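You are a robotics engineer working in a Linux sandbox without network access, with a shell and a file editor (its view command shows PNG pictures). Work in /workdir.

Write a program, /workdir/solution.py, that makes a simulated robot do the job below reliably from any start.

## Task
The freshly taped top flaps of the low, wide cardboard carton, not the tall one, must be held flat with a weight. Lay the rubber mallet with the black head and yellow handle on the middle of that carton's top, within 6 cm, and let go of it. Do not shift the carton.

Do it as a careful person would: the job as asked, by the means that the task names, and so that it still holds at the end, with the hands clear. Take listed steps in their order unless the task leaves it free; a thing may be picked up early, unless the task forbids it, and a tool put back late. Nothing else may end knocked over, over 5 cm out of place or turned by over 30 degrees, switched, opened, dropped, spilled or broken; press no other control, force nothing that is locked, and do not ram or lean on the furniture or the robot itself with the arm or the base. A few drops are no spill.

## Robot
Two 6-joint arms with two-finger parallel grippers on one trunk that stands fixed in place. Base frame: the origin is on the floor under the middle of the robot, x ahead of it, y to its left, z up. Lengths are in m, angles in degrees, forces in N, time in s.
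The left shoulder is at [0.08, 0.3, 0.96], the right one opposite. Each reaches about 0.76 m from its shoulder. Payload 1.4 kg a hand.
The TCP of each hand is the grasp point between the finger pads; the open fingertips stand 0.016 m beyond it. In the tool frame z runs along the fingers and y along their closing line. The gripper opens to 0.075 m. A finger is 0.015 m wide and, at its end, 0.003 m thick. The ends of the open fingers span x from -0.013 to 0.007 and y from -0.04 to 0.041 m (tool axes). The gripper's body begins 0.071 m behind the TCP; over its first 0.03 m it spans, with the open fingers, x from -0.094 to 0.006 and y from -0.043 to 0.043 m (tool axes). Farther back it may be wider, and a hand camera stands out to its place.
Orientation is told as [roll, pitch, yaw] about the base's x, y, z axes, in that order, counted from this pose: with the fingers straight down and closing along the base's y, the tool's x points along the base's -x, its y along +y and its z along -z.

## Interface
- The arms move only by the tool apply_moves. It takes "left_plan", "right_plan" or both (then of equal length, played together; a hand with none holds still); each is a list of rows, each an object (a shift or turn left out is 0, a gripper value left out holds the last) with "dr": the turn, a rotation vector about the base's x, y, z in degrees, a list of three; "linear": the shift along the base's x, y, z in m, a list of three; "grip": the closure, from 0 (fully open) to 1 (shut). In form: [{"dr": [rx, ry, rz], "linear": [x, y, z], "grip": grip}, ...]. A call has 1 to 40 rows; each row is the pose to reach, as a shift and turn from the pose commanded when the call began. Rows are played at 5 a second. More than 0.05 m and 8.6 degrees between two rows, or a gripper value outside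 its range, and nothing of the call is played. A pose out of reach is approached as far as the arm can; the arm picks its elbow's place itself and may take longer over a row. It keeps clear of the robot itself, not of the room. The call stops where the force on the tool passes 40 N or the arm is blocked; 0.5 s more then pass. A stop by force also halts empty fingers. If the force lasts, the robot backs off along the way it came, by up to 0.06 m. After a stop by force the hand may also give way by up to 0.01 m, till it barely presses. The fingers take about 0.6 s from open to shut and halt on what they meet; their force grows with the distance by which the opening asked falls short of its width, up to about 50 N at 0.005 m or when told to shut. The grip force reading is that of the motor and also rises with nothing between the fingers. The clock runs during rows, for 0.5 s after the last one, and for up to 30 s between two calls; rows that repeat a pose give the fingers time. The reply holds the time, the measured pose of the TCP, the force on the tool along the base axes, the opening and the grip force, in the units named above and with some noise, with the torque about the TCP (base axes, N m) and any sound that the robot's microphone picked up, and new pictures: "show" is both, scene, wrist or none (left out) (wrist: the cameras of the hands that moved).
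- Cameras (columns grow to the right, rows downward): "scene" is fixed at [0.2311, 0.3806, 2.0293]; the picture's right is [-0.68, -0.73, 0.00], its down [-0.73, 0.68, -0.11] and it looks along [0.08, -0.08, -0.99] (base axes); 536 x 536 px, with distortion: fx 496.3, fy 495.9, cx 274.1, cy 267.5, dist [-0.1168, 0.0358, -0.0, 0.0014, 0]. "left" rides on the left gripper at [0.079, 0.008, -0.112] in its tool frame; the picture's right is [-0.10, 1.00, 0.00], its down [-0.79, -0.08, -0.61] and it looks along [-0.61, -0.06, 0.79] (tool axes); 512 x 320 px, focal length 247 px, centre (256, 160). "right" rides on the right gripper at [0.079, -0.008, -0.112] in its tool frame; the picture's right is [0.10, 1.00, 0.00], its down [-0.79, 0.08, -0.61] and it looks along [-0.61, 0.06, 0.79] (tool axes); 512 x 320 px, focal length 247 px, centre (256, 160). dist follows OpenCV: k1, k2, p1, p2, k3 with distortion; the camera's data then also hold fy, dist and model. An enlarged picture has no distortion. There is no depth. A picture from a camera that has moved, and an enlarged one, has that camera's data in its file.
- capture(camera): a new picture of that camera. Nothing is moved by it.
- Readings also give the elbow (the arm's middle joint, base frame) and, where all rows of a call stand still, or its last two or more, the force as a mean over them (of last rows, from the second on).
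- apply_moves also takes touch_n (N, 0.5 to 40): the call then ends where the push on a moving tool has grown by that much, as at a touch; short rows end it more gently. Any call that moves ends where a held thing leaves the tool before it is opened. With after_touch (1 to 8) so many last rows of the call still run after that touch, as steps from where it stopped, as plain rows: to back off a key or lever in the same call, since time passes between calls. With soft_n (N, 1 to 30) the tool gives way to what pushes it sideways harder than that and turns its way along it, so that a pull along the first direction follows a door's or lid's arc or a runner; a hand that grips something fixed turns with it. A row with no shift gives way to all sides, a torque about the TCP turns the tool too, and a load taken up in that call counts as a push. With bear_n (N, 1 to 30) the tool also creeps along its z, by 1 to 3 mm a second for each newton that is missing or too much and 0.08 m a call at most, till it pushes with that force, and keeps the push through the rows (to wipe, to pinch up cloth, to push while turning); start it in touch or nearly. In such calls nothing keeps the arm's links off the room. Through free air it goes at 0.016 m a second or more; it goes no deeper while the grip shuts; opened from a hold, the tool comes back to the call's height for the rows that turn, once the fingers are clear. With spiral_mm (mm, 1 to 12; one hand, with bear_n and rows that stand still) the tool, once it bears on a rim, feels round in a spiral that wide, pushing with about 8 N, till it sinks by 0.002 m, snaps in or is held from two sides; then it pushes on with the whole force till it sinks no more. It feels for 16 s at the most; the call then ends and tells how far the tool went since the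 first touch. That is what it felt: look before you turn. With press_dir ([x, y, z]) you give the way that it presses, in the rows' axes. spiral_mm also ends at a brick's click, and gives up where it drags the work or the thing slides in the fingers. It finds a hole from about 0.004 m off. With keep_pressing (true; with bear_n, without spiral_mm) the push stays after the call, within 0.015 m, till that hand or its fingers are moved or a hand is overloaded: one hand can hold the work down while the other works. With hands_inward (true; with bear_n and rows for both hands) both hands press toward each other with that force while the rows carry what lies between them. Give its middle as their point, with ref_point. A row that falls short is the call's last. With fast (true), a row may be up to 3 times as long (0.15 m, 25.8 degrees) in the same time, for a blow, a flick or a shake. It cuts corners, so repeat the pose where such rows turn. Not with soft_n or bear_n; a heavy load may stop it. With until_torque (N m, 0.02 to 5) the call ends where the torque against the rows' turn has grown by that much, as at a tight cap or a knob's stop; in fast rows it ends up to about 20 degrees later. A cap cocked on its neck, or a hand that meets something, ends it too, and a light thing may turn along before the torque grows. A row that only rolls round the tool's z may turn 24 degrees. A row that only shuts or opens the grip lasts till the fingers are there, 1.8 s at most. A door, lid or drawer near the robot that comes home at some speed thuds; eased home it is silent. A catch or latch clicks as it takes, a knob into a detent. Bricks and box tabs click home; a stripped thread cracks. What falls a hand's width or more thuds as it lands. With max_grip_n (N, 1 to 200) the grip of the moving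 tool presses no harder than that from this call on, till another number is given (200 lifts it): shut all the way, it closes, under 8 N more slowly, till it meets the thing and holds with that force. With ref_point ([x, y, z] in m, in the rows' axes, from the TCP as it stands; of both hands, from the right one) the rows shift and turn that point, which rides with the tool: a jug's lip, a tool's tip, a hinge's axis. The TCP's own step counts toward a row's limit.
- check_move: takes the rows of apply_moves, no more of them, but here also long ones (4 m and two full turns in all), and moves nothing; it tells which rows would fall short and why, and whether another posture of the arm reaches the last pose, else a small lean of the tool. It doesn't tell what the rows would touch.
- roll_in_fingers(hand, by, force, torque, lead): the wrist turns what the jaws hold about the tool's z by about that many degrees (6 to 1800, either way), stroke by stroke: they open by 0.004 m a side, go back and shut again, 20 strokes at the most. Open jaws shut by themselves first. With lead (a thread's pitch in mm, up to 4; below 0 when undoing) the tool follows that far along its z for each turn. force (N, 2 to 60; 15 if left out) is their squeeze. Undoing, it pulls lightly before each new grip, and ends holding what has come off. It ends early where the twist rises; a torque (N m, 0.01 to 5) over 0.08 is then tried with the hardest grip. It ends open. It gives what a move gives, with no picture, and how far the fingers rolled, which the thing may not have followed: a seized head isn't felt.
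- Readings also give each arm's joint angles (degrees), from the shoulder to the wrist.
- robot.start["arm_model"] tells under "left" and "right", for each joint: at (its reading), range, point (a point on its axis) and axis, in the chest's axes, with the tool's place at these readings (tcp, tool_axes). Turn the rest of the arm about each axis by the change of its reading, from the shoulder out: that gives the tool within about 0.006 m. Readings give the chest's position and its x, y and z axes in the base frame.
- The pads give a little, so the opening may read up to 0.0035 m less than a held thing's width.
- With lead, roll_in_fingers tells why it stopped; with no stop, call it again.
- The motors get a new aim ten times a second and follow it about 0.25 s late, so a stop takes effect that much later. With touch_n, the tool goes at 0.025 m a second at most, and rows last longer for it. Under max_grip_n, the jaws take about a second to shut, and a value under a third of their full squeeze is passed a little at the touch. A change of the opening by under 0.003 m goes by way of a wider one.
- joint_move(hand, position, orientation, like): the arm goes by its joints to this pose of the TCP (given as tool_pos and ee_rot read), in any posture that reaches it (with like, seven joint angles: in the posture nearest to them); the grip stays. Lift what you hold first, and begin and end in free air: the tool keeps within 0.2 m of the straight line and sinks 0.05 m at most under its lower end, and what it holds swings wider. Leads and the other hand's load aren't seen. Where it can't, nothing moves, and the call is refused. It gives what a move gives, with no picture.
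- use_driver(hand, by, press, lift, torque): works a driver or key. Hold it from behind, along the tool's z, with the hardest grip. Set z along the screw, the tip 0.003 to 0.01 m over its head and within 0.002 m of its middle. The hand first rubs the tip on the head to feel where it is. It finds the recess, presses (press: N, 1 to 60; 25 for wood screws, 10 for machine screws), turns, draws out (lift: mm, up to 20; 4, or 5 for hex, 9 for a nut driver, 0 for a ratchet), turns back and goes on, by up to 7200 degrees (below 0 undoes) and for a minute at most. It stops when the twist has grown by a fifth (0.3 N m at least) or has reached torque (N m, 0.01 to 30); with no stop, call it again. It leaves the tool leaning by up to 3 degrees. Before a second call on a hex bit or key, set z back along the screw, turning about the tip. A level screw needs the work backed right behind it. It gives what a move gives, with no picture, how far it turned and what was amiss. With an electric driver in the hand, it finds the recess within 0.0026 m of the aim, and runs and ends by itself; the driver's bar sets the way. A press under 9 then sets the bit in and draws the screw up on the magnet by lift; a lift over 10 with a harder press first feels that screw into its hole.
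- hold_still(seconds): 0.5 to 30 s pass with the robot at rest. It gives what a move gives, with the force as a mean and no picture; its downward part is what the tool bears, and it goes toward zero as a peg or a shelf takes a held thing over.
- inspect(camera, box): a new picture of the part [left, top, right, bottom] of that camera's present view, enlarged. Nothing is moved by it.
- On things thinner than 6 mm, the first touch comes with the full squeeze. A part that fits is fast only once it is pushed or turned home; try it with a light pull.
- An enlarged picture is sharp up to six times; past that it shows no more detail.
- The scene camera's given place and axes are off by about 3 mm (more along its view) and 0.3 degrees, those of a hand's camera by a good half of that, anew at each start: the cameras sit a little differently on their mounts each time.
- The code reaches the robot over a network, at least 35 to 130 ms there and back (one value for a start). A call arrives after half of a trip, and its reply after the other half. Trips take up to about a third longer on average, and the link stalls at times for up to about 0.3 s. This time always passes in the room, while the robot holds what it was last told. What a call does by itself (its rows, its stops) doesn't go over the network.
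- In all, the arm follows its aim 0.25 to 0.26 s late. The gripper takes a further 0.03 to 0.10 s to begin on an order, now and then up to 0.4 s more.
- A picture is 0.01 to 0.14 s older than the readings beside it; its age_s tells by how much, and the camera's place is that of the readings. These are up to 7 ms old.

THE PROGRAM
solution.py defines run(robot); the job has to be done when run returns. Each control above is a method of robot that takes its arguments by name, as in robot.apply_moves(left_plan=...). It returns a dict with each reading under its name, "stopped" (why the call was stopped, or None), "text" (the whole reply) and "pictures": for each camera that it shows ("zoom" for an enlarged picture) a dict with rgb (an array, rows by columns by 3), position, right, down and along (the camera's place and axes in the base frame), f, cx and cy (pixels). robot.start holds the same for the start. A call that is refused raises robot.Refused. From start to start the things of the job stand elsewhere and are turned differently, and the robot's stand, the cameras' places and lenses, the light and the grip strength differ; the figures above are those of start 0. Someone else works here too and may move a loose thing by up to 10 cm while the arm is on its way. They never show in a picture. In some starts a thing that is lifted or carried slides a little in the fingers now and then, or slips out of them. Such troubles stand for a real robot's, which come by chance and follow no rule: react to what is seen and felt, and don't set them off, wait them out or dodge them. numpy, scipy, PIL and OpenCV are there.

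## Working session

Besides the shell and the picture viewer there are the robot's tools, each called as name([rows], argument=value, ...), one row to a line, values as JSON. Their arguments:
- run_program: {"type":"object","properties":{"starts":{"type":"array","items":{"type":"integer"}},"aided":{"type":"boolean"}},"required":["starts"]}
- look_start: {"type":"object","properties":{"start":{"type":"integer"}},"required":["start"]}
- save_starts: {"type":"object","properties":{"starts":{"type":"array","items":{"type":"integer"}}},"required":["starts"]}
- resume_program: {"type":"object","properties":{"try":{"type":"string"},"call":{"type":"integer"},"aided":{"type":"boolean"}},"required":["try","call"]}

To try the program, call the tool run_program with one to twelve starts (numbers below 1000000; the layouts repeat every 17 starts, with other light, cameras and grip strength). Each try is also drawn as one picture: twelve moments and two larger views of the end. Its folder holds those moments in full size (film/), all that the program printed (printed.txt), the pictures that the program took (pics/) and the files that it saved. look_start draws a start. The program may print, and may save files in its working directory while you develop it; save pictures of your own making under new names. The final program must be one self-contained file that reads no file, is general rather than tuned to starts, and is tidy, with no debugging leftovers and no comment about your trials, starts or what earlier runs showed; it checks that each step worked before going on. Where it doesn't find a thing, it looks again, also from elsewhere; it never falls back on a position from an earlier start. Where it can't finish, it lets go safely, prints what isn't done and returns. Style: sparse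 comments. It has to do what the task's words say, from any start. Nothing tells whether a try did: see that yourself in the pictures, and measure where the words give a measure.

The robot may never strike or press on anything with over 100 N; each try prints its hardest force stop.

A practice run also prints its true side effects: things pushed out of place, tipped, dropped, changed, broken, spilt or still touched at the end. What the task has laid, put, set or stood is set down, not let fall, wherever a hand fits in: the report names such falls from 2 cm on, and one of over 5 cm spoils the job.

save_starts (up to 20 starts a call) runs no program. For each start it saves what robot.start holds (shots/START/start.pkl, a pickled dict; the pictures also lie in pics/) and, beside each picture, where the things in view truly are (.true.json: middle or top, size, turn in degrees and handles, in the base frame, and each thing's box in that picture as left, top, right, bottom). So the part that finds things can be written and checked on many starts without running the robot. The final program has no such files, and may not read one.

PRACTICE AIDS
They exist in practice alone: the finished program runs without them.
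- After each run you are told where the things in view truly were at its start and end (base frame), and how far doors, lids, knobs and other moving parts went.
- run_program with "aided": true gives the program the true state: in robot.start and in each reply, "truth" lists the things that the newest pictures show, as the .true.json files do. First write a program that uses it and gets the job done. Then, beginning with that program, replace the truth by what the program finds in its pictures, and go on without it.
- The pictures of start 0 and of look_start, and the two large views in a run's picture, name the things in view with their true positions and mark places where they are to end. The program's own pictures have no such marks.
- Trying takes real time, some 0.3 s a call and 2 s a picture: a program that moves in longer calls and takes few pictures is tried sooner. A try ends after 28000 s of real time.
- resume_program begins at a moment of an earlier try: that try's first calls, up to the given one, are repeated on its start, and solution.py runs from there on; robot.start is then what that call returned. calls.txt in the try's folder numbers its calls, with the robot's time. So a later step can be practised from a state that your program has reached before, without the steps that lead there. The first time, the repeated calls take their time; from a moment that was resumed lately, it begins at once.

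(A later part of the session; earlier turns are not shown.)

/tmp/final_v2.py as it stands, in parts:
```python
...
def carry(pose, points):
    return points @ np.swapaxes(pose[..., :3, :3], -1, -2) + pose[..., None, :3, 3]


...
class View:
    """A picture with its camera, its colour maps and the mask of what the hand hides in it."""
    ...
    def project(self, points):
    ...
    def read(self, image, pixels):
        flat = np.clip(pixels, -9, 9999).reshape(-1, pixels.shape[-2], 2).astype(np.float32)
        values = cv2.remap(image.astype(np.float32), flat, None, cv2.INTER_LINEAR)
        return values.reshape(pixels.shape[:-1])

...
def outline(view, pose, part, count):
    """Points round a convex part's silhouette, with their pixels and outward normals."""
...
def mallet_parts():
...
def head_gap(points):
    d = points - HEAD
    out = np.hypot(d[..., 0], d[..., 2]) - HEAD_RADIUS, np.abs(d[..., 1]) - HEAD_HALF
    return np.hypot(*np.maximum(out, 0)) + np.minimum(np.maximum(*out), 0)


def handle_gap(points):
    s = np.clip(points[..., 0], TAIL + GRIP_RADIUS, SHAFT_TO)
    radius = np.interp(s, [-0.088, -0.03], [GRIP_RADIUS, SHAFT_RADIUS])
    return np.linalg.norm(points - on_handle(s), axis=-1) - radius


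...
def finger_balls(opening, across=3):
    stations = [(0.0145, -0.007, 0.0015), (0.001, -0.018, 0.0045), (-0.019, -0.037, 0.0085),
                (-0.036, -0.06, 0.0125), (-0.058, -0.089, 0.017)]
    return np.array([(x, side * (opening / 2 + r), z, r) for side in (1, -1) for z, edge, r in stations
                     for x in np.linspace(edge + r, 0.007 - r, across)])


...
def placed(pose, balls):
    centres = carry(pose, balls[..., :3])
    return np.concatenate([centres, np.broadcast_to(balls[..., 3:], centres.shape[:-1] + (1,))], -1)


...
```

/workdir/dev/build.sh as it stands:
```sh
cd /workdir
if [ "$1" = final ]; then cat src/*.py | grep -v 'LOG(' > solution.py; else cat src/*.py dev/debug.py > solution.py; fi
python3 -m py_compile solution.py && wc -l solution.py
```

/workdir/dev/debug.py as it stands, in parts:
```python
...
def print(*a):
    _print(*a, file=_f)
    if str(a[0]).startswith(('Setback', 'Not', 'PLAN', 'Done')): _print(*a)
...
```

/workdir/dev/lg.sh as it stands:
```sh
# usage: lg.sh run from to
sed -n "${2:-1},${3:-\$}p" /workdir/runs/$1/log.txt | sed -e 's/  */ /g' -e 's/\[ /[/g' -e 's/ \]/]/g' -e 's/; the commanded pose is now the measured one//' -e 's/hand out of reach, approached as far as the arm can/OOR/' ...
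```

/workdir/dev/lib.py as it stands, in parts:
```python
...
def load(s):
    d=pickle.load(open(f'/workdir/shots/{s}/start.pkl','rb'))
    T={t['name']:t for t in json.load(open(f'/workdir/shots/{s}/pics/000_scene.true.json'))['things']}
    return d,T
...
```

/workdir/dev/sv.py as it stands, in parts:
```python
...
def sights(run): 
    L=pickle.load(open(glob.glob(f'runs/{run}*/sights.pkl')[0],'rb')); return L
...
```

View /workdir/runs/032_start206/film.png

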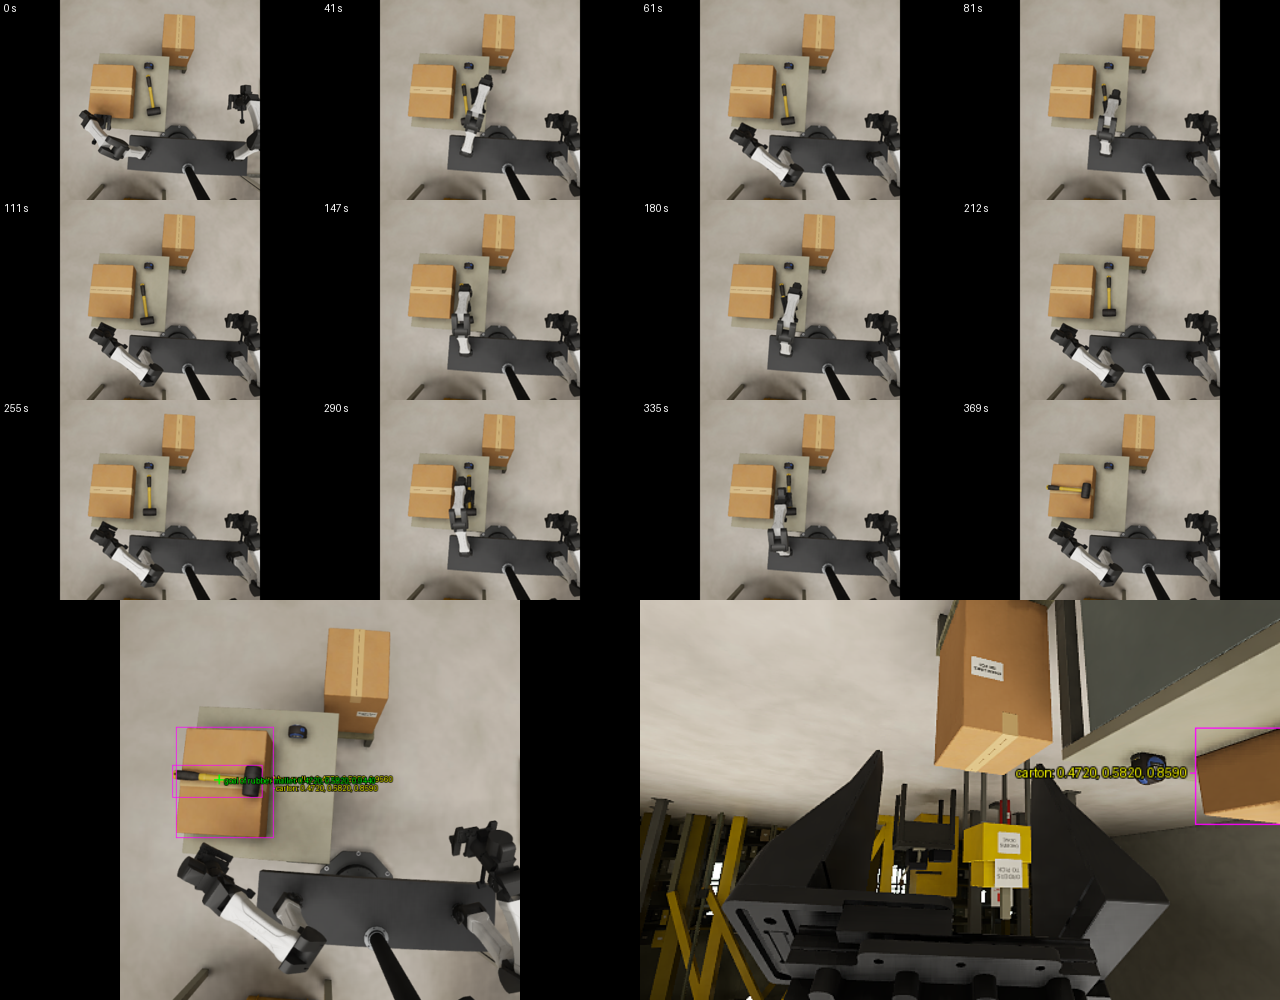

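View /workdir/runs/032_start211/film.png

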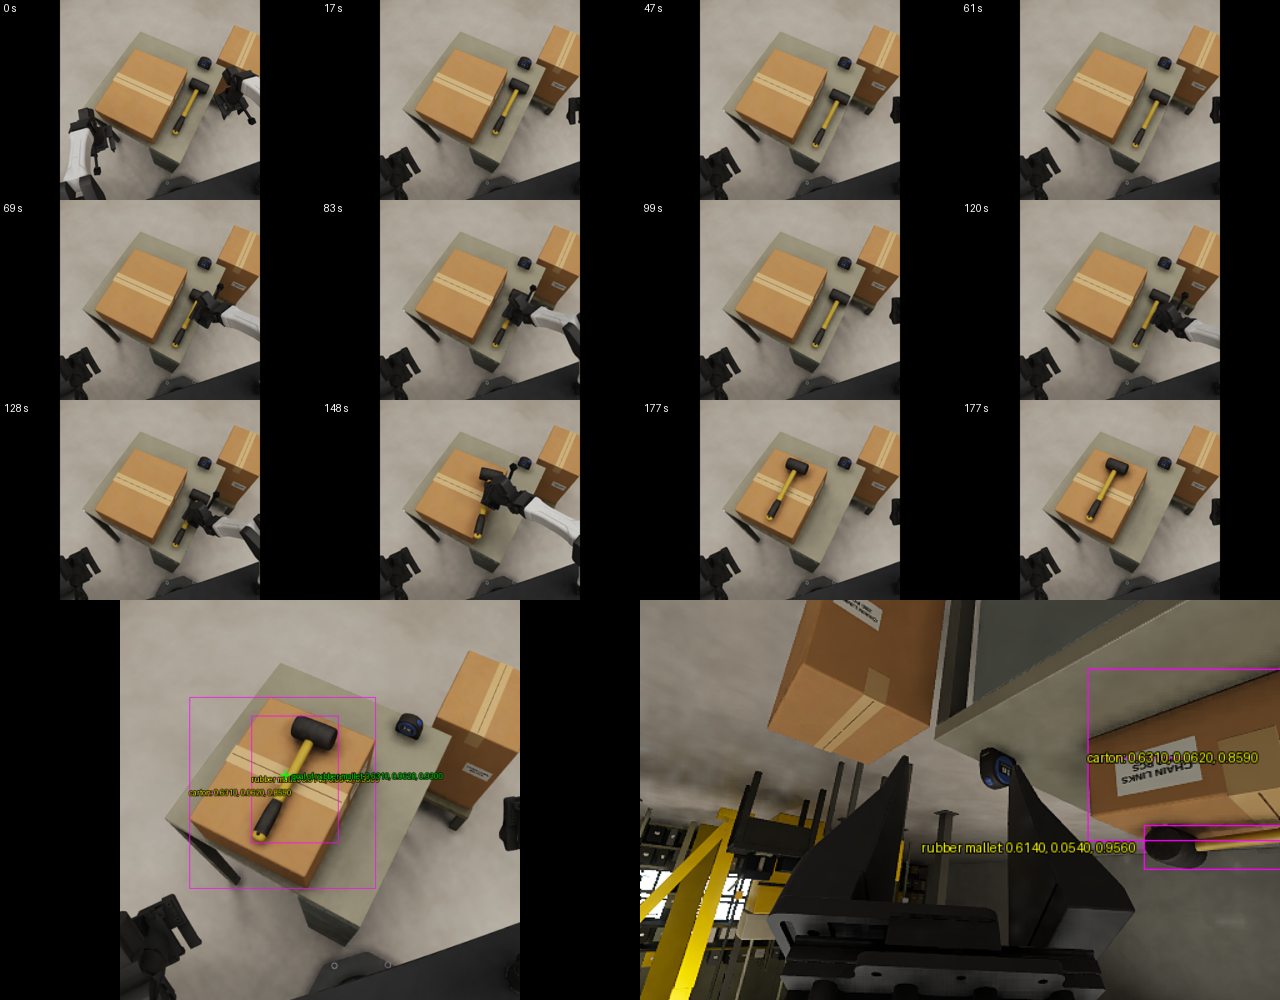

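```bash
cd /workdir && sh dev/build.sh
```

```text
1326 solution.py
```

run_program(starts=[206,211], aided=true)

```text
start 206: the program ran to its end; ended at 340 s after 142 calls; force stops 1, the hardest at 40 N; side effects: none; picture: runs/033_start206/film.png
truly, at the start (base frame, m): rubber mallet middle [0.477, 0.304, 0.819], turned -166.0 degrees; carton middle [0.472, 0.582, 0.859], turned -179.0 degrees
truly, at the end (base frame, m): rubber mallet middle [0.496, 0.557, 0.956], turned 163.0 degrees; carton middle [0.472, 0.582, 0.859], turned -179.0 degrees
PLAN left lean -24 tilt 0 cam-head s 0.087 cost 1.7 roll 0 [0.499 0.572 0.919] 164
Setback: stopped in row 1 (left hand): the force on the tool passed its limit at 40 N (the readings are from after the stop); the commanded pose is now the measured one
PLAN left lean 12 tilt 9 cam-head s 0.087 cost 1.8 roll 0 [0.447 0.6   0.919] -40
Setback: the mallet is not between the fingers
PLAN left lean 0 tilt -18 cam-head s 0.083 cost 2.1 roll 0 [0.494 0.598 0.919] -144
Setback: stopped in row 10 (left hand): the held thing left the tool; the commanded pose is now the measured one
PLAN left lean -12 tilt 18 cam-head s 0.085 cost 2.0 roll 0 [0.483 0.554 0.919] 116
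Setback: the mallet is not between the fingers
PLAN left lean 12 tilt 18 cam-head s 0.085 cost 2.6 roll 0 [0.449 0.601 0.919] -44
Setback: stopped in row 11 (left hand): the held thing left the tool; the commanded pose is now the measured one
PLAN left lean -12 tilt -18 cam-head s 0.081 cost 2.7 roll 0 [0.499 0.572 0.919] 164
Done: the mallet lies 3.5 cm from the middle of the low carton's top.

start 211: the program ran to its end; ended at 131 s after 42 calls; force stops 0; side effects: none; picture: runs/033_start211/film.png
truly, at the start (base frame, m): rubber mallet middle [0.523, -0.141, 0.819], turned -45.0 degrees; carton middle [0.631, 0.062, 0.859], turned -43.0 degrees; tape measure middle [0.742, -0.318, 0.823], turned -135.0 degrees
truly, at the end (base frame, m): rubber mallet middle [0.604, 0.05, 0.956], turned -42.0 degrees; carton middle [0.631, 0.062, 0.859], turned -43.0 degrees
PLAN right lean 34 tilt 28 cam-head s 0.081 cost 7.9 roll 10 [0.61  0.069 0.924] -40
Setback: the hand's camera does not show the mallet
PLAN right lean 24 tilt 9 cam-head s 0.085 cost 5.5 roll 20 [0.61  0.069 0.928] -45
Done: the mallet lies 3.0 cm from the middle of the low carton's top.
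```

```bash
cd /workdir && sh dev/lg.sh 033_start206 1 125 230
```

```text
 1 t18 l n16 [-14 -81 139] [20 -37 62] -> [178 551 1031] [-1 -40 66] F [1 4 4] gap 0.0751 lag [0 0 0] q [-0. 0.2 0.3 -0.4 0. -0.1] 
 T rub [0.477, 0.304, 0.819] yaw -166.0 tilt 0 z [0.79, 0.848]
 T car [0.472, 0.582, 0.859] yaw -179.0 tilt 0 z [0.79, 0.927]
 2 t22 r n9 [-71 77 146] [6 -40 15] -> [328 -227 1032] [1 -40 14] F [2 -1 0] gap 0.0749 lag [0 1 -1] q [0.3 0.4 0.6 -0.6 0. -0.] 
 3 capture scene
ROOM carton [0.47 0.581 0.919] 1 mallet [0.475 0.301 0.782] -167 flat
PLAN left lean -24 tilt 0 cam-head s 0.087 cost 1.7 roll 0 [0.499 0.572 0.919] 164
 4 t35 l n2 [0 0 0] [0 0 0] -> [178 550 1030] [-1 -40 65] F [0 2 1] gap 0.0498 lag [0 1 1] q [0.1 0.2 0.1 -0.3 -0.1 -0.1] 
 5 t42 l n21 [225 -298 -155] [-8 51 -41] -> [404 252 880] [24 3 13] F [1 0 1] gap 0.0498 lag [-2 0 -4] q [-0.1 -0.7 0. 0.3 0.3 -0.3] 
 6 capture left
 SIGHT ag 0.73 y 0.99 d 0.96 shift [-5. 1. -5.] turn [0.7 4.7 0.9]
 7 capture scene
 8 t45 l n5 [-4 12 -28] [0 -6 2] -> [397 262 845] [24 -1 14] F [7 -2 -1] gap 0.0498 lag [1 2 3] q [0.4 0.9 0.5 -0.3 0.1 -0.] 
 9 t46 l n2 [4 -1 8] [-1 0 0] -> [401 263 852] [23 -1 14] F [3 -1 -1] gap 0.0498 lag [1 0 4] q [0.2 0.8 0. -0. -0.3 0.3] 
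 10 t47 l n2 [-5 -3 -8] [0 1 0] -> [399 261 847] [23 -1 14] F [1 0 0] gap 0.0498 lag [-1 -1 1] q [-0.1 0.6 0.6 -0.3 -0.2 -0.1] 
 11 capture left
 SIGHT ag 0.72 y 0.94 d 0.96 shift [1. -1. 4.] turn [-0.8 1.2 0.]
 12 t49 l n4 [-3 15 -20] [2 -1 0] -> [394 272 826] [24 -2 14] F [0 -1 0] gap 0.0498 lag [1 3 2] q [0.3 0.6 0.4 -0.3 0.4 0.] 
 13 capture left
 SIGHT ag 0.67 y 0.82 d 0.96 shift [1. -4. -2.] turn [-1.5 -2.8 1.]
 14 t52 l n10 [0 6 -9] [1 3 2] -> [395 279 821] [26 0 16] F [-5 0 1] gap 0.0498 lag [0 2 -2] q [0.3 -0.6 -0.4 0.2 0.3 -0.2] 
 15 t54 l n8 [-3 4 -13] [0 0 -1] -> [394 281 812] [25 0 15] F [0 -1 4] gap 0.0498 lag [-3 4 -6] q [0.3 -0.8 0.6 -0.7 0.4 0.2] 
 16 t56 l n5 [-2 4 -8] [0 0 0] -> [395 282 811] [25 0 15] F [4 -4 6] gap 0.0499 lag [-6 7 -13] q [0.7 -1.3 1.7 -2. 0.6 0.1] 
 17 t57 l n5 [-3 3 -7] [0 0 1] -> [395 282 810] [25 0 15] F [5 -5 10] gap 0.0497 lag [-9 10 -20] q [1. -2.4 1.8 -2.1 0.9 -0.4] 
 18 capture left
 SIGHT ag 0.71 y 0.68 d 0.96 shift [1. -1. -3.] turn [0. 0.3 -0.1]
 19 t58 l n2 [0 0 0] [0 0 0] -> [395 281 810] [25 0 15] F [0 -1 1] gap 0.0369 lag [-8 10 -20] q [1.1 -2.5 1.7 -2. 1. -0.4] stopped in row 1 (left hand): the force on the tool passed its limit at 40 N (the readings are from after t
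Setback: stopped in row 1 (left hand): the force on the tool passed its limit at 40 N (the readings are from after the stop)
 20 t60 l n2 [0 0 0] [0 0 0] -> [394 285 813] [26 0 15] F [0 0 2] gap 0.0496 lag [1 -3 -2] q [0. 0. 0.3 -0.7 -1.1 -0.1] 
 21 t62 l n8 [4 -9 32] [1 0 0] -> [397 276 833] [26 0 15] F [-1 0 -2] gap 0.0497 lag [2 -3 9] q [-0.2 1.3 -0.4 0.7 -0.3 -0.4] 
 22 t63 l n4 [2 -13 24] [-1 0 0] -> [399 263 858] [25 0 15] F [1 0 -3] gap 0.0497 lag [2 -3 8] q [-0.2 0.9 -0.9 1. -0.3 -0.4] 
 23 t65 l n5 [2 -1 34] [1 0 0] -> [401 260 892] [26 0 15] F [0 1 -3] gap 0.0497 lag [1 -2 9] q [-0.5 0.8 -0.9 1. 0.5 -0.5] 
 24 t71 l n19 [-224 293 134] [6 -46 38] -> [180 551 1033] [0 -41 65] F [2 1 4] gap 0.0497 lag [-2 0 2] q [0.3 0.3 -0.1 0.2 -0. 0.5] 
 25 capture scene
ROOM carton [0.47 0.581 0.919] 1 mallet [0.475 0.301 0.782] -167 flat
PLAN left lean 12 tilt 9 cam-head s 0.087 cost 1.8 roll 0 [0.447 0.6 0.919] -40
 26 t84 l n2 [0 0 0] [0 0 0] -> [180 551 1033] [0 -41 65] F [1 2 1] gap 0.0609 lag [-2 0 2] q [0.3 0.3 -0.2 0.3 -0. 0.4] 
 27 t90 l n20 [223 -249 -155] [-44 37 -52] -> [401 303 880] [-11 13 12] F [-9 -1 -1] gap 0.0609 lag [0 -1 0] q [-0.2 -0.7 -0.8 0.8 0.1 -0.2] 
 28 capture left
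 SIGHT ag 0.76 y 0.95 d 0.92 shift [-5. -3. -6.] turn [-0.6 3.8 0.6]
 29 capture scene
 30 t93 l n5 [-1 -6 -29] [1 -5 1] -> [400 297 844] [-12 9 12] F [4 2 1] gap 0.0609 lag [0 -2 6] q [-0.4 1.1 0.2 0.2 0. -0.2] 
 31 t94 l n1 [-2 -1 5] [0 0 0] -> [399 296 849] [-11 9 12] F [-2 0 -1] gap 0.0609 lag [-1 -2 6] q [-0.2 0.9 -0.1 0.7 -0.2 0.1] 
 32 capture left
 SIGHT ag 0.72 y 0.91 d 0.95 shift [2. 3. -4.] turn [1.3 -5.3 -0.7]
 33 t96 l n5 [1 -10 -35] [-4 5 -1] -> [400 286 820] [-14 13 11] F [0 1 1] gap 0.0609 lag [0 -2 0] q [-0.2 -0.6 -0.7 0.8 -0.4 0.4] 
 34 t97 l n2 [-3 4 -6] [2 1 0] -> [399 288 817] [-13 14 11] F [0 1 2] gap 0.0609 lag [-3 0 -2] q [-0.2 -0.5 0. 0.3 0.4 -0.] 
 35 capture left
 SIGHT ag 0.87 y 0.75 d 0.90 shift [4. -0. 1.] turn [-0.6 3. 0.3]
 36 t100 l n11 [-5 -4 -4] [1 -4 0] -> [394 287 810] [-12 10 12] F [5 2 2] gap 0.0609 lag [-2 -2 1] q [-0.3 0.7 0.9 -0.3 -0.1 -0.2] 
 37 t103 l n10 [-6 -7 -14] [-2 1 0] -> [394 286 808] [-12 10 12] F [2 2 8] gap 0.0609 lag [-8 -9 -12] q [-0.7 -1.4 1.5 -1.2 -1.5 -0.2] 
 38 capture left
 SIGHT ag 0.84 y 0.72 d 0.96 shift [-0. 1. 1.] turn [-0.1 0.4 0.]
Setback: the mallet is not between the fingers
 39 t104 l n2 [0 0 0] [0 0 0] -> [394 286 808] [-12 10 12] F [2 2 8] gap 0.0609 lag [-8 -9 -12] q [-0.7 -1.4 1.5 -1.2 -1.5 -0.2] 
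 40 t106 l n8 [10 15 43] [2 -2 0] -> [392 291 831] [-12 10 12] F [1 0 -3] gap 0.0606 lag [3 2 9] q [0.2 1.2 -0.6 0.7 -0.1 0.3] 
 41 t108 l n4 [0 6 26] [0 0 0] -> [394 297 858] [-12 10 12] F [3 0 -1] gap 0.0606 lag [1 2 7] q [0.2 0.9 -0.5 0.7 0.1 0.3] 
 42 t109 l n5 [-2 1 33] [0 0 0] -> [391 297 890] [-12 10 12] F [0 -1 -2] gap 0.0606 lag [1 2 9] q [0.4 1.1 -0.6 0.7 -0.2 0.6] 
 43 t116 l n19 [-219 253 135] [43 -33 53] -> [176 553 1033] [0 -41 65] F [3 2 3] gap 0.0606 lag [-2 0 1] q [0.2 0.5 0.2 -0. 0.3 0.3] 
 44 capture scene
ROOM carton [0.47 0.581 0.919] 1 mallet [0.475 0.301 0.782] -167 flat
PLAN left lean 0 tilt -18 cam-head s 0.083 cost 2.1 roll 0 [0.494 0.598 0.919] -144
 45 t127 l n2 [0 0 0] [0 0 0] -> [176 553 1032] [0 -41 65] F [1 1 2] gap 0.0658 lag [-1 0 2] q [0. 0.3 -0.2 0.3 0.3 0.2] 
 46 t134 l n21 [193 -276 -159] [-19 23 -50] -> [371 277 876] [0 -14 14] F [0 1 2] gap 0.0658 lag [-4 0 -2] q [-0.1 -0.5 -0.2 0.9 0. 0.1] 
 47 capture left
 SIGHT ag 0.87 y 0.99 d 0.96 shift [-11. 1. 9.] turn [-1.1 5.9 1.4]
 48 capture scene
 49 t137 l n5 [22 2 -20] [2 -7 1] -> [390 279 856] [1 -20 15] F [4 0 0] gap 0.0658 lag [-1 0 -1] q [-0.2 -0.1 0. 0.2 0.3 0.] 
 50 capture left
 SIGHT ag 0.86 y 0.99 d 0.96 shift [1. 0. 2.] turn [0.4 0. 0.1]
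 51 t139 l n4 [6 3 -24] [-1 0 0] -> [397 281 833] [0 -21 14] F [0 -1 2] gap 0.0658 lag [-2 1 -3] q [0.1 -0.5 -0.1 0.4 0. 0.] 
 52 capture left
 SIGHT ag 0.75 y 0.99 d 0.96 shift [2. -2. -1.] turn [0.1 -0.2 0.2]
 53 t141 l n6 [0 3 -10] [0 1 1] -> [398 283 822] [0 -20 15] F [0 -1 1] gap 0.0658 lag [-2 2 -2] q [0.1 -0.3 -0.1 0.6 0.4 -0.2] 
 54 t143 l n6 [4 2 -9] [0 0 -1] -> [398 285 814] [1 -20 15] F [-1 -1 3] gap 0.0658 lag [0 2 -2] q [0.2 -0.7 -0.4 0.2 0.2 0.3] 
 55 t145 l n5 [7 -1 -3] [-1 -1 0] -> [400 285 813] [1 -19 15] F [-6 1 5] gap 0.0657 lag [7 1 -4] q [0.2 -0.9 0.2 -2.4 -0. -0.] 
 56 t146 l n5 [-1 0 -6] [0 -1 1] -> [399 285 812] [0 -20 15] F [1 1 10] gap 0.0658 lag [5 1 -10] q [-0.1 -1.6 0.7 -3.5 0.9 -0.6] 
 57 capture left
 SIGHT ag 0.49 y 0.81 d 0.95 shift [2. -0. 0.] turn [-0.7 1.9 -0.3]
 58 t148 l n2 [0 0 0] [0 0 0] -> [403 282 812] [-1 -20 15] F [-2 0 10] gap 0.0224 lag [2 4 -10] q [0.1 -1.7 0.4 -2.2 1.4 -0.3] 
 T rub [0.478, 0.299, 0.819] yaw -168.0 tilt 0 z [0.79, 0.848]
 59 t150 l n9 [12 -3 65] [-1 -4 -1] -> [405 283 848] [-1 -21 16] F [1 0 -6] gap 0.0224 lag [12 0 19] q [-0.1 2.2 -1.3 0.1 0.4 -0.1] 
 T rub [0.48, 0.301, 0.852] yaw -167.0 tilt 0 z [0.822, 0.882]
 60 t156 l n10 [1 52 79] [0 6 -6] -> [410 335 927] [1 -16 10] F [4 1 2] gap 0.0 lag [8 1 19] q [0.6 1. -3. 1.7 -1.7 0.8] stopped in row 10 (left hand): the held thing left the tool
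 T rub [0.474, 0.322, 0.819] yaw -171.0 tilt 0 z [0.79, 0.848]
Setback: stopped in row 10 (left hand): the held thing left the tool
 61 t158 l n2 [0 0 0] [0 0 0] -> [410 335 927] [1 -16 10] F [1 0 1] gap 0.0666 lag [0 0 0] q [0. 0. 0. 0. 0.1 0.] 
 62 t160 l n6 [4 -1 34] [0 -1 0] -> [409 334 951] [0 -16 10] F [0 0 -3] gap 0.0666 lag [4 0 10] q [0.1 0.6 -1.5 0.6 -0.2 0.3] 
 63 t161 l n3 [2 1 23] [1 1 0] -> [412 334 978] [1 -16 9] F [-4 0 -3] gap 0.0666 lag [3 1 6] q [-0.1 -0.2 -1.4 0.6 0.4 0.2] 
 64 t162 l n4 [0 1 30] [0 1 0] -> [413 335 1010] [1 -16 10] F [-4 0 -2] gap 0.0666 lag [3 1 3] q [0. -0.6 -1.5 0.7 0.1 0.1] 
 65 t168 l n15 [-236 216 23] [15 -22 54] -> [179 550 1033] [0 -40 65] F [1 3 2] gap 0.0666 lag [1 1 3] q [-0.3 0.3 -0.2 -0.4 0.4 -0.4] 
 66 capture scene
ROOM carton [0.47 0.581 0.919] 1 mallet [0.475 0.317 0.818] -173 LEANS 16
PLAN left lean -12 tilt 18 cam-head s 0.085 cost 2.0 roll 0 [0.483 0.554 0.919] 116
 67 t181 l n2 [0 0 0] [0 0 0] -> [178 551 1032] [0 -40 65] F [1 2 2] gap 0.0605 lag [2 1 4] q [-0.2 0.2 -0.3 -0.3 0.1 -0.3] 
 68 t188 l n19 [221 -258 -143] [-19 46 -46] -> [399 293 892] [13 5 12] F [-1 0 0] gap 0.0605 lag [2 0 1] q [-0.1 -0.4 -1. 0.6 0.3 0.3] 
 69 capture left
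 SIGHT ag 0.75 y 0.95 d 0.96 shift [-5. -2. -11.] turn [-0.5 -4.8 1.3]
 70 capture scene
 71 t191 l n5 [6 7 -36] [-2 5 1] -> [406 299 856] [12 10 12] F [-5 0 0] gap 0.0605 lag [2 2 1] q [0.3 -0.2 -0.8 0.4 -0.1 0.5] 
 72 capture left
 SIGHT ag 0.73 y 0.87 d 0.87 shift [5. -4. -8.] turn [-2. -7. 1.]
 73 t193 l n5 [-7 12 -35] [3 7 2] -> [400 310 822] [15 16 14] F [-9 0 1] gap 0.0605 lag [1 3 1] q [0.3 -0.2 -0.5 0.4 0.5 -0.] 
 74 capture left
 SIGHT ag 0.81 y 0.75 d 0.93 shift [5. -1. -3.] turn [-0.8 -1.3 0.1]
 75 t196 l n9 [-10 0 -11] [0 2 0] -> [391 310 813] [16 18 15] F [-1 0 1] gap 0.0605 lag [-1 2 -1] q [0.2 -0.3 -0.1 0.1 0.4 0.1] 
 76 t197 l n6 [0 2 -11] [0 -1 -1] -> [392 311 807] [15 18 14] F [7 -1 5] gap 0.0605 lag [-2 3 -6] q [0.2 -0.3 1. -1.2 0.5 0.1] 
 77 t199 l n6 [-5 1 -9] [1 0 1] -> [392 311 805] [15 17 15] F [6 -1 8] gap 0.0604 lag [-7 4 -13] q [0.3 -1.2 1.9 -1.9 0.8 -0.3] 
 78 capture left
 SIGHT ag 0.88 y 0.75 d 0.96 shift [1. -1. -2.] turn [-0.7 -0.7 0.]
Setback: the mallet is not between the fingers
 79 t201 l n2 [0 0 0] [0 0 0] -> [392 311 805] [15 17 15] F [7 -1 7] gap 0.0604 lag [-7 4 -13] q [0.3 -1.2 1.9 -1.9 0.8 -0.3] 
 80 t203 l n8 [12 -11 46] [-1 -3 0] -> [392 305 829] [15 17 15] F [7 1 -3] gap 0.0605 lag [5 -1 9] q [-0.1 1.1 -1. 0.7 -0. -0.2] 
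 81 t204 l n4 [1 -7 25] [-1 0 0] -> [394 298 855] [15 17 15] F [-3 0 -1] gap 0.0605 lag [4 -1 8] q [-0.1 0.9 -0.9 0.6 -0. -0.] 
 82 t206 l n5 [0 1 34] [1 0 -1] -> [410 296 878] [14 13 15] F [-2 1 -4] gap 0.0605 lag [-12 1 19] q [-0.2 1. -1.2 5.1 0.6 0.1] 
 83 t207 l n1 [1 -1 2] [0 0 0] -> [411 296 880] [14 13 15] F [2 1 -2] gap 0.0605 lag [-13 1 19] q [-0.1 1. -1.2 5.2 0.4 0.3] 
 84 t213 l n19 [-229 241 128] [23 -51 44] -> [169 537 1023] [0 -36 65] F [2 2 3] gap 0.0605 lag [0 1 3] q [-0.4 0.5 -0.1 -0.2 0.7 -0.2] 
 85 capture scene
ROOM carton [0.47 0.58 0.919] 1 mallet [0.475 0.317 0.818] -173 LEANS 16
PLAN left lean 12 tilt 18 cam-head s 0.085 cost 2.6 roll 0 [0.449 0.601 0.919] -44
 86 t227 l n2 [0 0 0] [0 0 0] -> [168 537 1022] [1 -36 65] F [1 1 2] gap 0.0605 lag [1 1 4] q [-0.4 0.4 -0.4 -0.2 0.6 -0.2] 
 87 t233 l n19 [228 -217 -133] [-36 30 -62] -> [394 320 893] [-12 6 4] F [-6 -1 0] gap 0.0605 lag [3 1 2] q [-0.1 -0.3 -0.9 0.4 0.2 0.3] 
 88 capture left
 SIGHT ag 0.70 y 0.97 d 0.95 shift [-4. -6. -13.] turn [-0.2 -5.3 3.4]
 89 capture scene
```

```bash
cd /workdir && ls dev; cat > /tmp/v1.py <<'E'
import pickle,sys,numpy as np,cv2
sys.path.insert(0,'/workdir')
exec(open('/tmp/final_v2.py').read())
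np.set_printoptions(precision=4,suppress=True,linewidth=200)
run_=sys.argv[1]
L=pickle.load(open(f'/workdir/runs/{run_}/sights.pkl','rb'))
ims=[]
for i in map(int,sys.argv[2:]):
    s=L[i]; v=View(s['view'])
    im=cv2.resize(np.asarray(s['view']['rgb'],np.uint8),None,fx=1.5,fy=1.5,interpolation=cv2.INTER_CUBIC)
    for part in mallet_parts():
        p,px,n=outline(v,s['fit'],part,60)
        for q in px: cv2.circle(im,tuple(((q+.5)*1.5).astype(int).tolist()),1,(255,0,0),-1)
    for q in v.project(carry(s['tool'],finger_balls(s['gap'])[:,:3])):
        cv2.circle(im,tuple(((q+.5)*1.5).astype(int).tolist()),2,(0,255,0),-1)
    ims.append(im)
    loc=np.linalg.inv(s['fit'])@s['tool']
    tips=placed(loc,finger_balls(s['gap']))
    print(i,'tcp in mallet',loc[:3,3],'lowest',(tips[:,2]-tips[:,3]).min().round(4),'fit',s['fit'][:3,3],'tilt',np.degrees(np.arccos(s['fit'][2,2])).round(1),'tool z',s['tool'][2,3], 'headgap',(head_gap(tips[:,:3])-tips[:,3]).min().round(4),'handle',(handle_gap(tips[:,:3])-tips[:,3]).min().round(4))
while len(ims)%2: ims.append(0*ims[0])
cv2.imwrite('/tmp/v1.png',np.vstack([np.hstack(ims[i:i+2]) for i in range(0,len(ims),2)])[...,::-1])
E
python3 /tmp/v1.py 033_start206 2 3 6 7 10 11
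```

```text
base.py
build.sh
debug.py
depth.py
drop.py
err.py
exp1.py
exp_blind.py
exp_head.py
exp_lean.py
exp_peek.py
gaps.py
jl.py
kin.py
lg.sh
lib.py
rep.py
risk.py
show.sh
slips.py
slips2.py
slips3.py
sub.py
sv.py
t1.py
t10.py
t11.py
t12.py
t13.py
t14.py
t15.py
t16.py
t17.py
t18.py
t19.py
t2.py
t20.py
t21.py
t22.py
t3.py
t4.py
t5.py
t6.py
t7.py
t8.py
t9.py
vis0.py
2 tcp in mallet [0.0876 0.0119 0.0482] lowest 0.0231 fit [0.4775 0.309  0.7829] tilt 3.4 tool z 0.826 headgap 0.0067 handle 0.0129
3 tcp in mallet [0.0839 0.0043 0.0349] lowest 0.0094 fit [0.4766 0.3099 0.7805] tilt 3.7 tool z 0.8103 headgap 0.0108 handle 0.0133
6 tcp in mallet [ 0.0769 -0.0042  0.0439] lowest 0.0205 fit [0.4757 0.3027 0.7753] tilt 1.5 tool z 0.8172 headgap 0.0141 handle 0.0189
7 tcp in mallet [ 0.083  -0.0037  0.0335] lowest 0.0105 fit [0.4762 0.3024 0.7771] tilt 1.9 tool z 0.8079 headgap 0.0096 handle 0.0172
10 tcp in mallet [0.0865 0.0023 0.043 ] lowest 0.0259 fit [0.4839 0.3073 0.7991] tilt 5.7 tool z 0.8333 headgap 0.0102 handle 0.019
11 tcp in mallet [ 0.0843 -0.0006  0.0214] lowest 0.0039 fit [0.4828 0.3072 0.8017] tilt 7.7 tool z 0.8119 headgap 0.0079 handle 0.0208
```

View /tmp/v1.png

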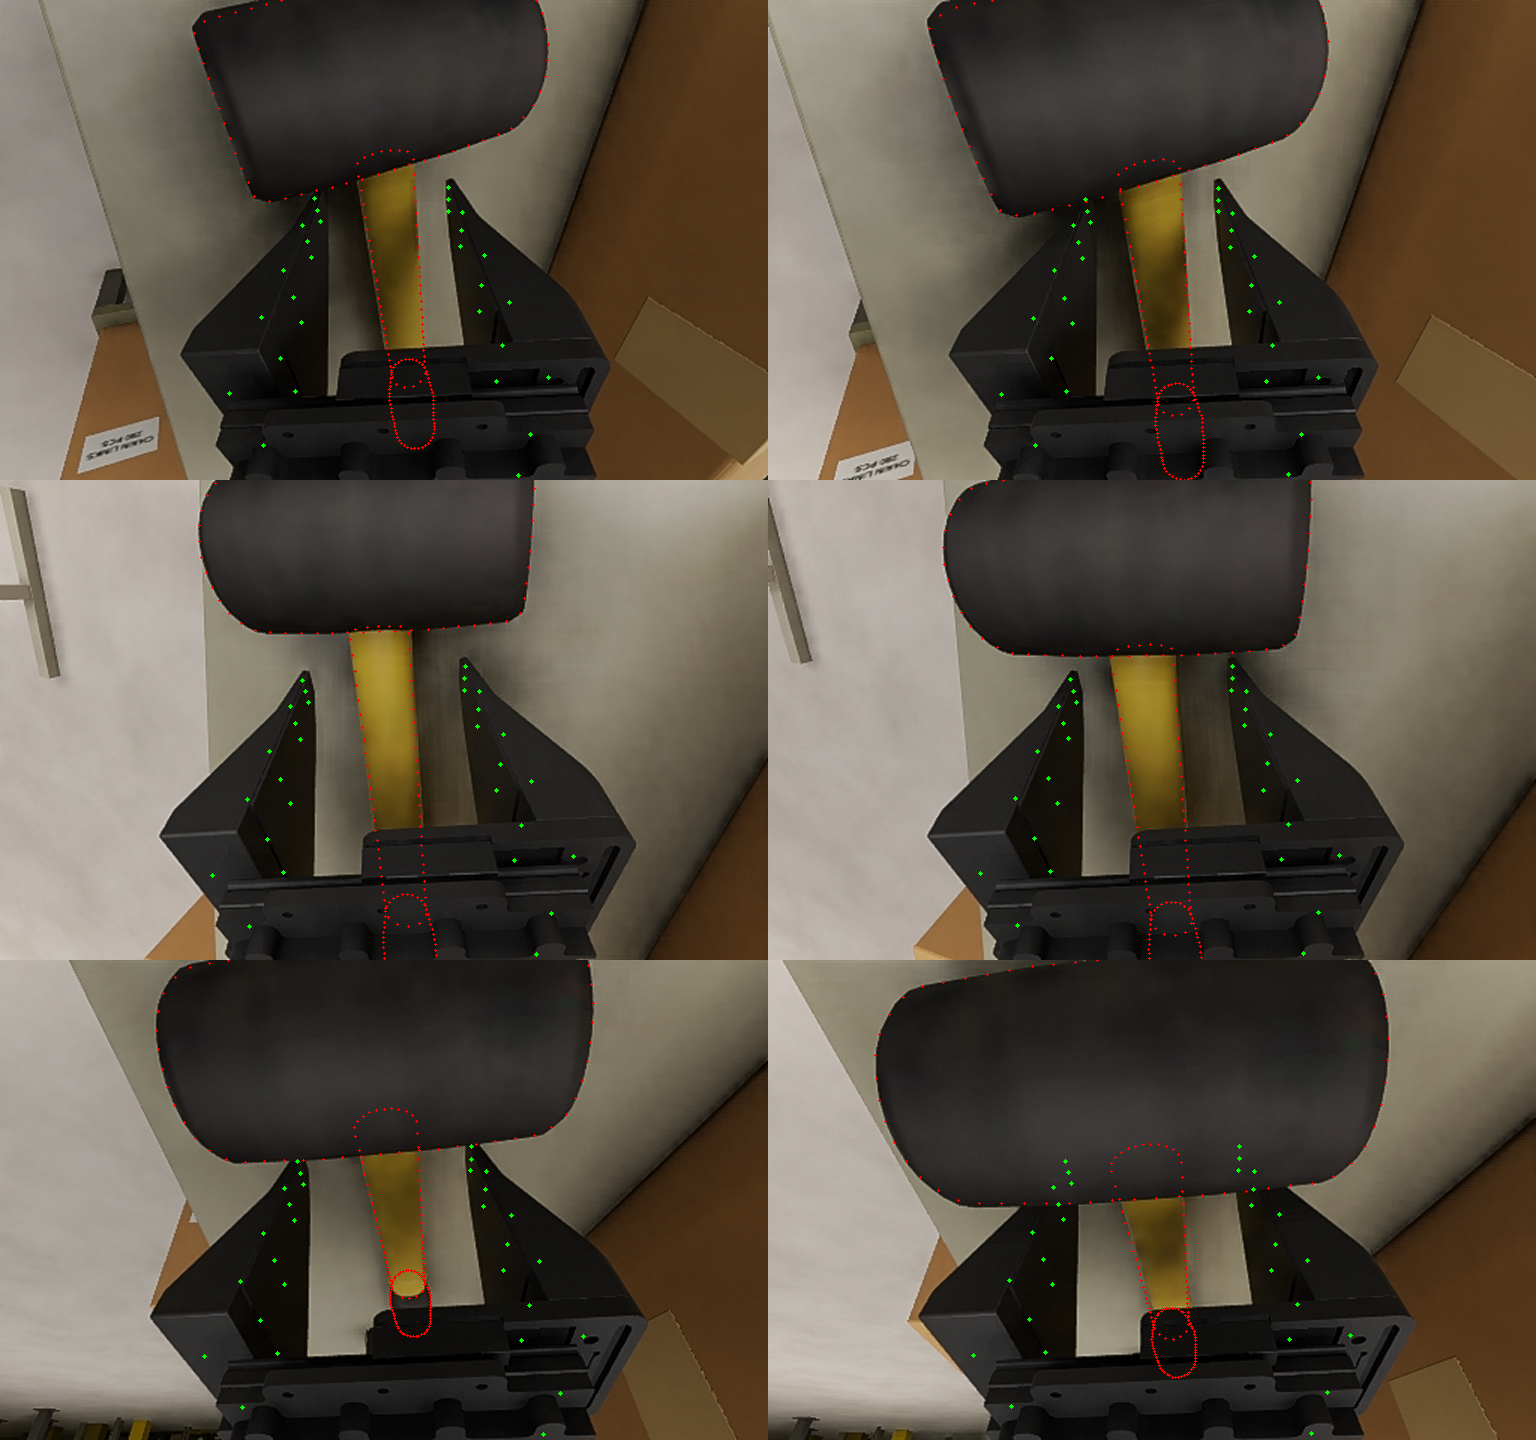

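```bash
cd /workdir && cat > dev/press.py <<'E'
import re,sys,glob,numpy as np
rows=[]
for d in sorted(glob.glob('runs/0*')):
    if int(d[5:8])<int(sys.argv[1]): continue
    try: L=open(d+'/log.txt').read().split('\n')
    except: continue
    plan='';prev=None
    for l in L:
        if l.startswith('PLAN'): plan=' '.join(l.split()[1:7])
        if 'LEANS' in l: print('LEAN',d,l)
        if 'not between' in l: print('NOTBETWEEN',d,plan)
        m=re.search(r'F \[(.*?)\] gap (\S+)',l)
        if m:
            F=[int(x) for x in m.group(1).split()];g=float(m.group(2))
            if prev and g<prev[1]-0.004 and prev[2]<840 and prev[1]>0.028:
                rows.append((prev[0][2],d[5:],plan,prev[1],g,'STOP' if 'passed its limit' in l else ''))
            elif 'passed its limit' in l: print('OTHER STOP',d,l[:60])
            prev=(F,g,int(re.search(r'-> \[(.*?)\]',l).group(1).split()[2]))
rows.sort()
print(len(rows),np.bincount([max(r[0],0) for r in rows]))
for r in rows:
    if r[0]>=7 or r[-1]: print(r)
E
python3 dev/press.py 18
```

```text
OTHER STOP runs/019_start16  18 t45 r n3 [  3   5 -10] [-1  1  0] -> [432 -84 816] [ 56 
LEAN runs/021_start1 ROOM carton [0.738 0.089 0.917] 86 mallet [0.543 0.127 0.862] 131 LEANS 35
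LEAN runs/021_start2 ROOM carton [0.481 0.588 0.932] 1 mallet [0.363 0.379 0.876] -119 LEANS 36
LEAN runs/021_start5 ROOM carton [0.656 0.079 0.919] 123 mallet [ 0.527 -0.096  0.864] -173 LEANS 36
LEAN runs/021_start5 ROOM carton [0.656 0.08  0.917] 123 mallet [ 0.544 -0.119  0.863] 166 LEANS 35
LEAN runs/021_start6 ROOM carton [0.594 0.002 0.928] 78 mallet [ 0.641 -0.273  0.872] -76 LEANS 35
LEAN runs/021_start9 ROOM carton [0.664 0.104 0.927] 44 mallet [ 0.47  -0.039  0.862] -84 LEANS 32
LEAN runs/022_start10 ROOM carton [0.456 0.502 0.932] 175 mallet [0.534 0.265 0.84 ] -165 LEANS 20
OTHER STOP runs/023_start42  14 t50 r n2 [ 2  5 -6] [0 1 1] -> [456 -42 812] [-54   4 13
OTHER STOP runs/024_start42  14 t53 r n3 [ 6  4 -7] [0 0 0] -> [451 -44 812] [-54   4 13
NOTBETWEEN runs/033_start206 left lean 12 tilt 9 cam-head
LEAN runs/033_start206 ROOM carton [0.47  0.581 0.919] 1 mallet [0.475 0.317 0.818] -173 LEANS 16
NOTBETWEEN runs/033_start206 left lean -12 tilt 18 cam-head
LEAN runs/033_start206 ROOM carton [0.47  0.58  0.919] 1 mallet [0.475 0.317 0.818] -173 LEANS 16
210 [23 39 35 28 16  6 14 13 17  9  6  3  0  1]
(7, '018_start44', 'left lean -12 tilt -9 cam-head', 0.0598, 0.0228, '')
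(7, '019_start53', 'left lean -24 tilt 0 cam-head', 0.05, 0.0309, '')
(7, '019_start56', 'left lean 34 tilt 0 cam-head', 0.031, 0.0216, '')
(7, '021_start2', 'left lean 0 tilt 0 cam-head', 0.0658, 0.0217, '')
(7, '023_start14', 'right lean 44 tilt 0 cam-head', 0.0408, 0.0311, '')
(7, '023_start32', 'left lean 12 tilt -18 cam-head', 0.06, 0.0229, '')
(7, '025_start16', 'right lean -54 tilt -18 cam-head', 0.0402, 0.0309, '')
(7, '025_start42', 'right lean 54 tilt 0 cam-head', 0.0308, 0.0189, '')
(7, '025_start42', 'right lean 54 tilt 0 cam-head', 0.0399, 0.0309, '')
(7, '025_start8', 'left lean 24 tilt 28 cam-tail', 0.0309, 0.0228, '')
(7, '031_start12', 'right lean 34 tilt 18 cam-head', 0.045, 0.0309, '')
(7, '031_start14', 'right lean -34 tilt 28 cam-head', 0.045, 0.0308, '')
(7, '033_start211', 'right lean 24 tilt 9 cam-head', 0.0498, 0.0309, '')
(8, '018_start40', 'right lean 44 tilt -9 cam-head', 0.0308, 0.0207, '')
(8, '018_start40', 'right lean 44 tilt -9 cam-head', 0.0409, 0.0307, '')
(8, '018_start42', 'right lean 54 tilt 0 cam-head', 0.0301, 0.0189, '')
(8, '018_start46', 'right lean 44 tilt 18 cam-head', 0.0411, 0.0308, '')
(8, '018_start47', 'left lean -34 tilt -18 cam-head', 0.031, 0.0221, '')
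(8, '019_start16', 'left lean -54 tilt -18 cam-head', 0.0313, 0.0201, '')
(8, '019_start16', 'left lean -54 tilt -18 cam-head', 0.0399, 0.0313, '')
(8, '019_start16', 'right lean -54 tilt -18 cam-head', 0.0402, 0.031, '')
(8, '019_start42', 'right lean 54 tilt 0 cam-head', 0.0309, 0.0187, '')
(8, '019_start42', 'right lean 54 tilt 0 cam-head', 0.0402, 0.031, '')
(8, '019_start50', 'right lean -44 tilt -18 cam-head', 0.0309, 0.0208, '')
(8, '021_start1', 'left lean 12 tilt 9 cam-head', 0.0599, 0.0225, '')
(8, '021_start5', 'right lean 0 tilt 0 cam-head', 0.0659, 0.022, '')
(8, '023_start32', 'left lean -44 tilt -9 cam-head', 0.0313, 0.0211, '')
(8, '025_start16', 'right lean -44 tilt -18 cam-head', 0.0308, 0.0206, '')
(8, '025_start8', 'left lean 24 tilt 28 cam-tail', 0.0497, 0.0309, '')
(8, '033_start206', 'left lean 12 tilt 18 cam-head', 0.0604, 0.0227, '')
(9, '018_start41', 'right lean 34 tilt 28 cam-head', 0.0308, 0.0224, '')
(9, '019_start16', 'right lean -44 tilt -18 cam-head', 0.031, 0.0209, '')
(9, '019_start54', 'left lean -44 tilt -9 cam-head', 0.0308, 0.0208, '')
(9, '021_start9', 'right lean 0 tilt 0 cam-head', 0.066, 0.022, '')
(9, '023_start16', 'right lean -54 tilt -18 cam-head', 0.031, 0.0207, '')
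(9, '023_start41', 'right lean 44 tilt 9 cam-head', 0.041, 0.031, '')
(9, '024_start16', 'right lean -54 tilt -18 cam-head', 0.0396, 0.0308, '')
(9, '025_start16', 'left lean 44 tilt -18 cam-head', 0.0305, 0.021, '')
(9, '031_start12', 'right lean 34 tilt 18 cam-head', 0.0309, 0.022, '')
(10, '019_start53', 'left lean -24 tilt 0 cam-head', 0.0309, 0.0228, '')
(10, '022_start10', 'left lean -12 tilt 9 cam-head', 0.0599, 0.0227, '')
(10, '023_start41', 'right lean 44 tilt 9 cam-head', 0.0307, 0.0203, '')
(10, '033_start206', 'left lean -24 tilt 0 cam-head', 0.0497, 0.0369, 'STOP')
(10, '033_start206', 'left lean 0 tilt -18 cam-head', 0.0658, 0.0224, '')
(10, '033_start211', 'right lean 24 tilt 9 cam-head', 0.0309, 0.0219, '')
(11, '019_start16', 'right lean -12 tilt 0 cam-head', 0.0607, 0.0226, '')
(11, '023_start42', 'right lean 54 tilt 0 cam-head', 0.0399, 0.0308, '')
(11, '033_start206', 'left lean -12 tilt -18 cam-head', 0.06, 0.0229, '')
(13, '031_start14', 'right lean -34 tilt 28 cam-head', 0.0307, 0.0218, '')
```

```bash
cd /workdir && cut -c1-100 runs/032_start211/calls.txt | sed -n 10,36p; ls runs/032_start211/pics | grep png; cat dev/exp_lean.py | head -40
```

```text
10 68.9 s apply_moves
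11 69.0 s capture
12 69.3 s capture
13 71.1 s apply_moves
14 72.1 s apply_moves
15 72.2 s capture
16 73.8 s apply_moves
17 73.8 s capture
18 77.0 s apply_moves
19 79.2 s apply_moves
20 80.6 s apply_moves
21 81.8 s apply_moves
22 83.4 s apply_moves
23 83.5 s capture
24 84.6 s apply_moves
25 85.8 s apply_moves
26 87.8 s apply_moves
27 89.2 s apply_moves
28 91.0 s apply_moves
29 98.9 s apply_moves
30 99.0 s capture
31 112.2 s apply_moves
32 120.3 s apply_moves
33 120.4 s capture
34 120.7 s capture
35 122.4 s apply_moves
36 122.5 s capture
000_left.png
000_right.png
000_scene.png
004_scene.png
009_right.png
012_scene.png
017_right.png
018_scene.png
021_right.png
023_right.png
031_right.png
040_scene.png
045_right.png
046_scene.png
048_right.png
050_right.png
056_right.png
068_scene.png
081_scene.png

_choose, _once = choose, []
def choose(room, arms, grasps, failed):
    if _once and not (len(failed) and room.mallet[2, 2] > 0.99 and len(_once) < 3 and _once[-1] is failed[-1]):
        return _choose(room, arms, grasps, failed)
    rng = np.random.default_rng(int(room.carton[0, 3] * 1e5))
    n = 60000
    places = carry(room.table.pose, np.c_[rng.uniform(-0.23, 0.23, (n, 2)), np.full(n, room.floor - room.table.pose[2, 3] + HEAD[2])])
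    poses = frame(places, rng.uniform(0, 6.283, n)[:, None] * UP) @ frame(turn=np.radians(rng.uniform(26, 42, n))[:, None] * [0, 1, 0]) @ frame(-HEAD)
    gap = carton_gap(room.carton, carry(poses, on_handle(np.linspace(TAIL + 0.01, HEAD[0], 30))))
    balls = placed(poses, mallet_balls())
    ok = (abs(gap.min(1) - 0.022) < 0.004) & (gap.argmin(1) > 3) & (gap.argmin(1) < 12) & (room.clutter_gap(balls[..., :3]).min(1) > 0.07)
    ok &= carton_gap(room.carton, spot(poses, on_handle(TAIL)) - UP * 0.15) < -0.02
    poses = poses[ok]; best = (np.inf,)
    for arm in arms:
        for g in grasps:
            t = g.cost + visit_cost(room, arm, g, room.mallet[None])[0]
            if np.isfinite(t):
                c = t + visit_cost(room, arm, g, poses) + rng.uniform(0, 2, len(poses))
                if c.min() < best[0]: best = (c.min(), arm, g, poses[c.argmin()])
    LOG("plan", best[1], best[2], best[3], best[0])
    _once.append(SimpleNamespace(arm=best[1], grasp=best[2], mallet=room.mallet, goal=best[3]))
    return _once[-1]
```

save_starts(starts=[206,211])

```text
shots/206: start.pkl, pics/000_scene.true.json, pics/000_right.true.json, pics/000_left.true.json
shots/211: start.pkl, pics/000_scene.true.json, pics/000_right.true.json, pics/000_left.true.json
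```

```bash
cd /workdir && cat > solution.py <<'E'
import numpy as np
def show(r, h="left"):
    print(r["time"], r[h+"_tool_pos"], r[h+"_ee_rot"], r[h+"_contact_force"], r[h+"_finger_gap"], r.get("stopped"))
def run(robot):
    print(list(robot.start))
    show(robot.start)
    show(robot.apply_moves(left_plan=[{"grip": 1-0.031/0.075}]*2, max_grip_n=200))
E
```

```text
(no output)
```

resume_program(try="runs/033_start206", call=18, aided=true)

```text
start 206: the program ran to its end; ended at 58 s after 1 calls; force stops 1, the hardest at 40 N; side effects: none; picture: runs/035_start206/film.png
truly, at the start (base frame, m): rubber mallet middle [0.477, 0.304, 0.819], turned -166.0 degrees; carton middle [0.472, 0.582, 0.859], turned -179.0 degrees
truly, at the end (base frame, m): rubber mallet middle [0.477, 0.304, 0.819], turned -166.0 degrees; carton middle [0.472, 0.582, 0.859], turned -179.0 degrees; tape measure middle [0.7, 0.339, 0.823], turned -90.0 degrees
['stopped', 'text', 'time', 'left_tool_pos', 'left_ee_rot', 'left_contact_force', 'left_wrist_torque', 'left_finger_gap', 'left_gripper_force', 'left_joint angles', 'left_elbow', 'right_tool_pos', 'right_ee_rot', 'right_contact_force', 'right_wrist_torque', 'right_finger_gap', 'right_gripper_force', 'right_joint angles', 'right_elbow', 'chest position', 'chest axes', 'taken', 'truth', 'pictures', 'arm_model']
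57.2 [0.3956, 0.282, 0.8104] [24.9, -0.4, 15.0] [4.5, -5.6, 10.8] 0.05 None
58.1 [0.3948, 0.2816, 0.8101] [24.8, -0.6, 15.1] [0.7, -1.1, 0.7] 0.0367 stopped in row 1 (left hand): the force on the tool passed its limit at 40 N (the readings are from after the stop); the commanded pose is now the measured one
```

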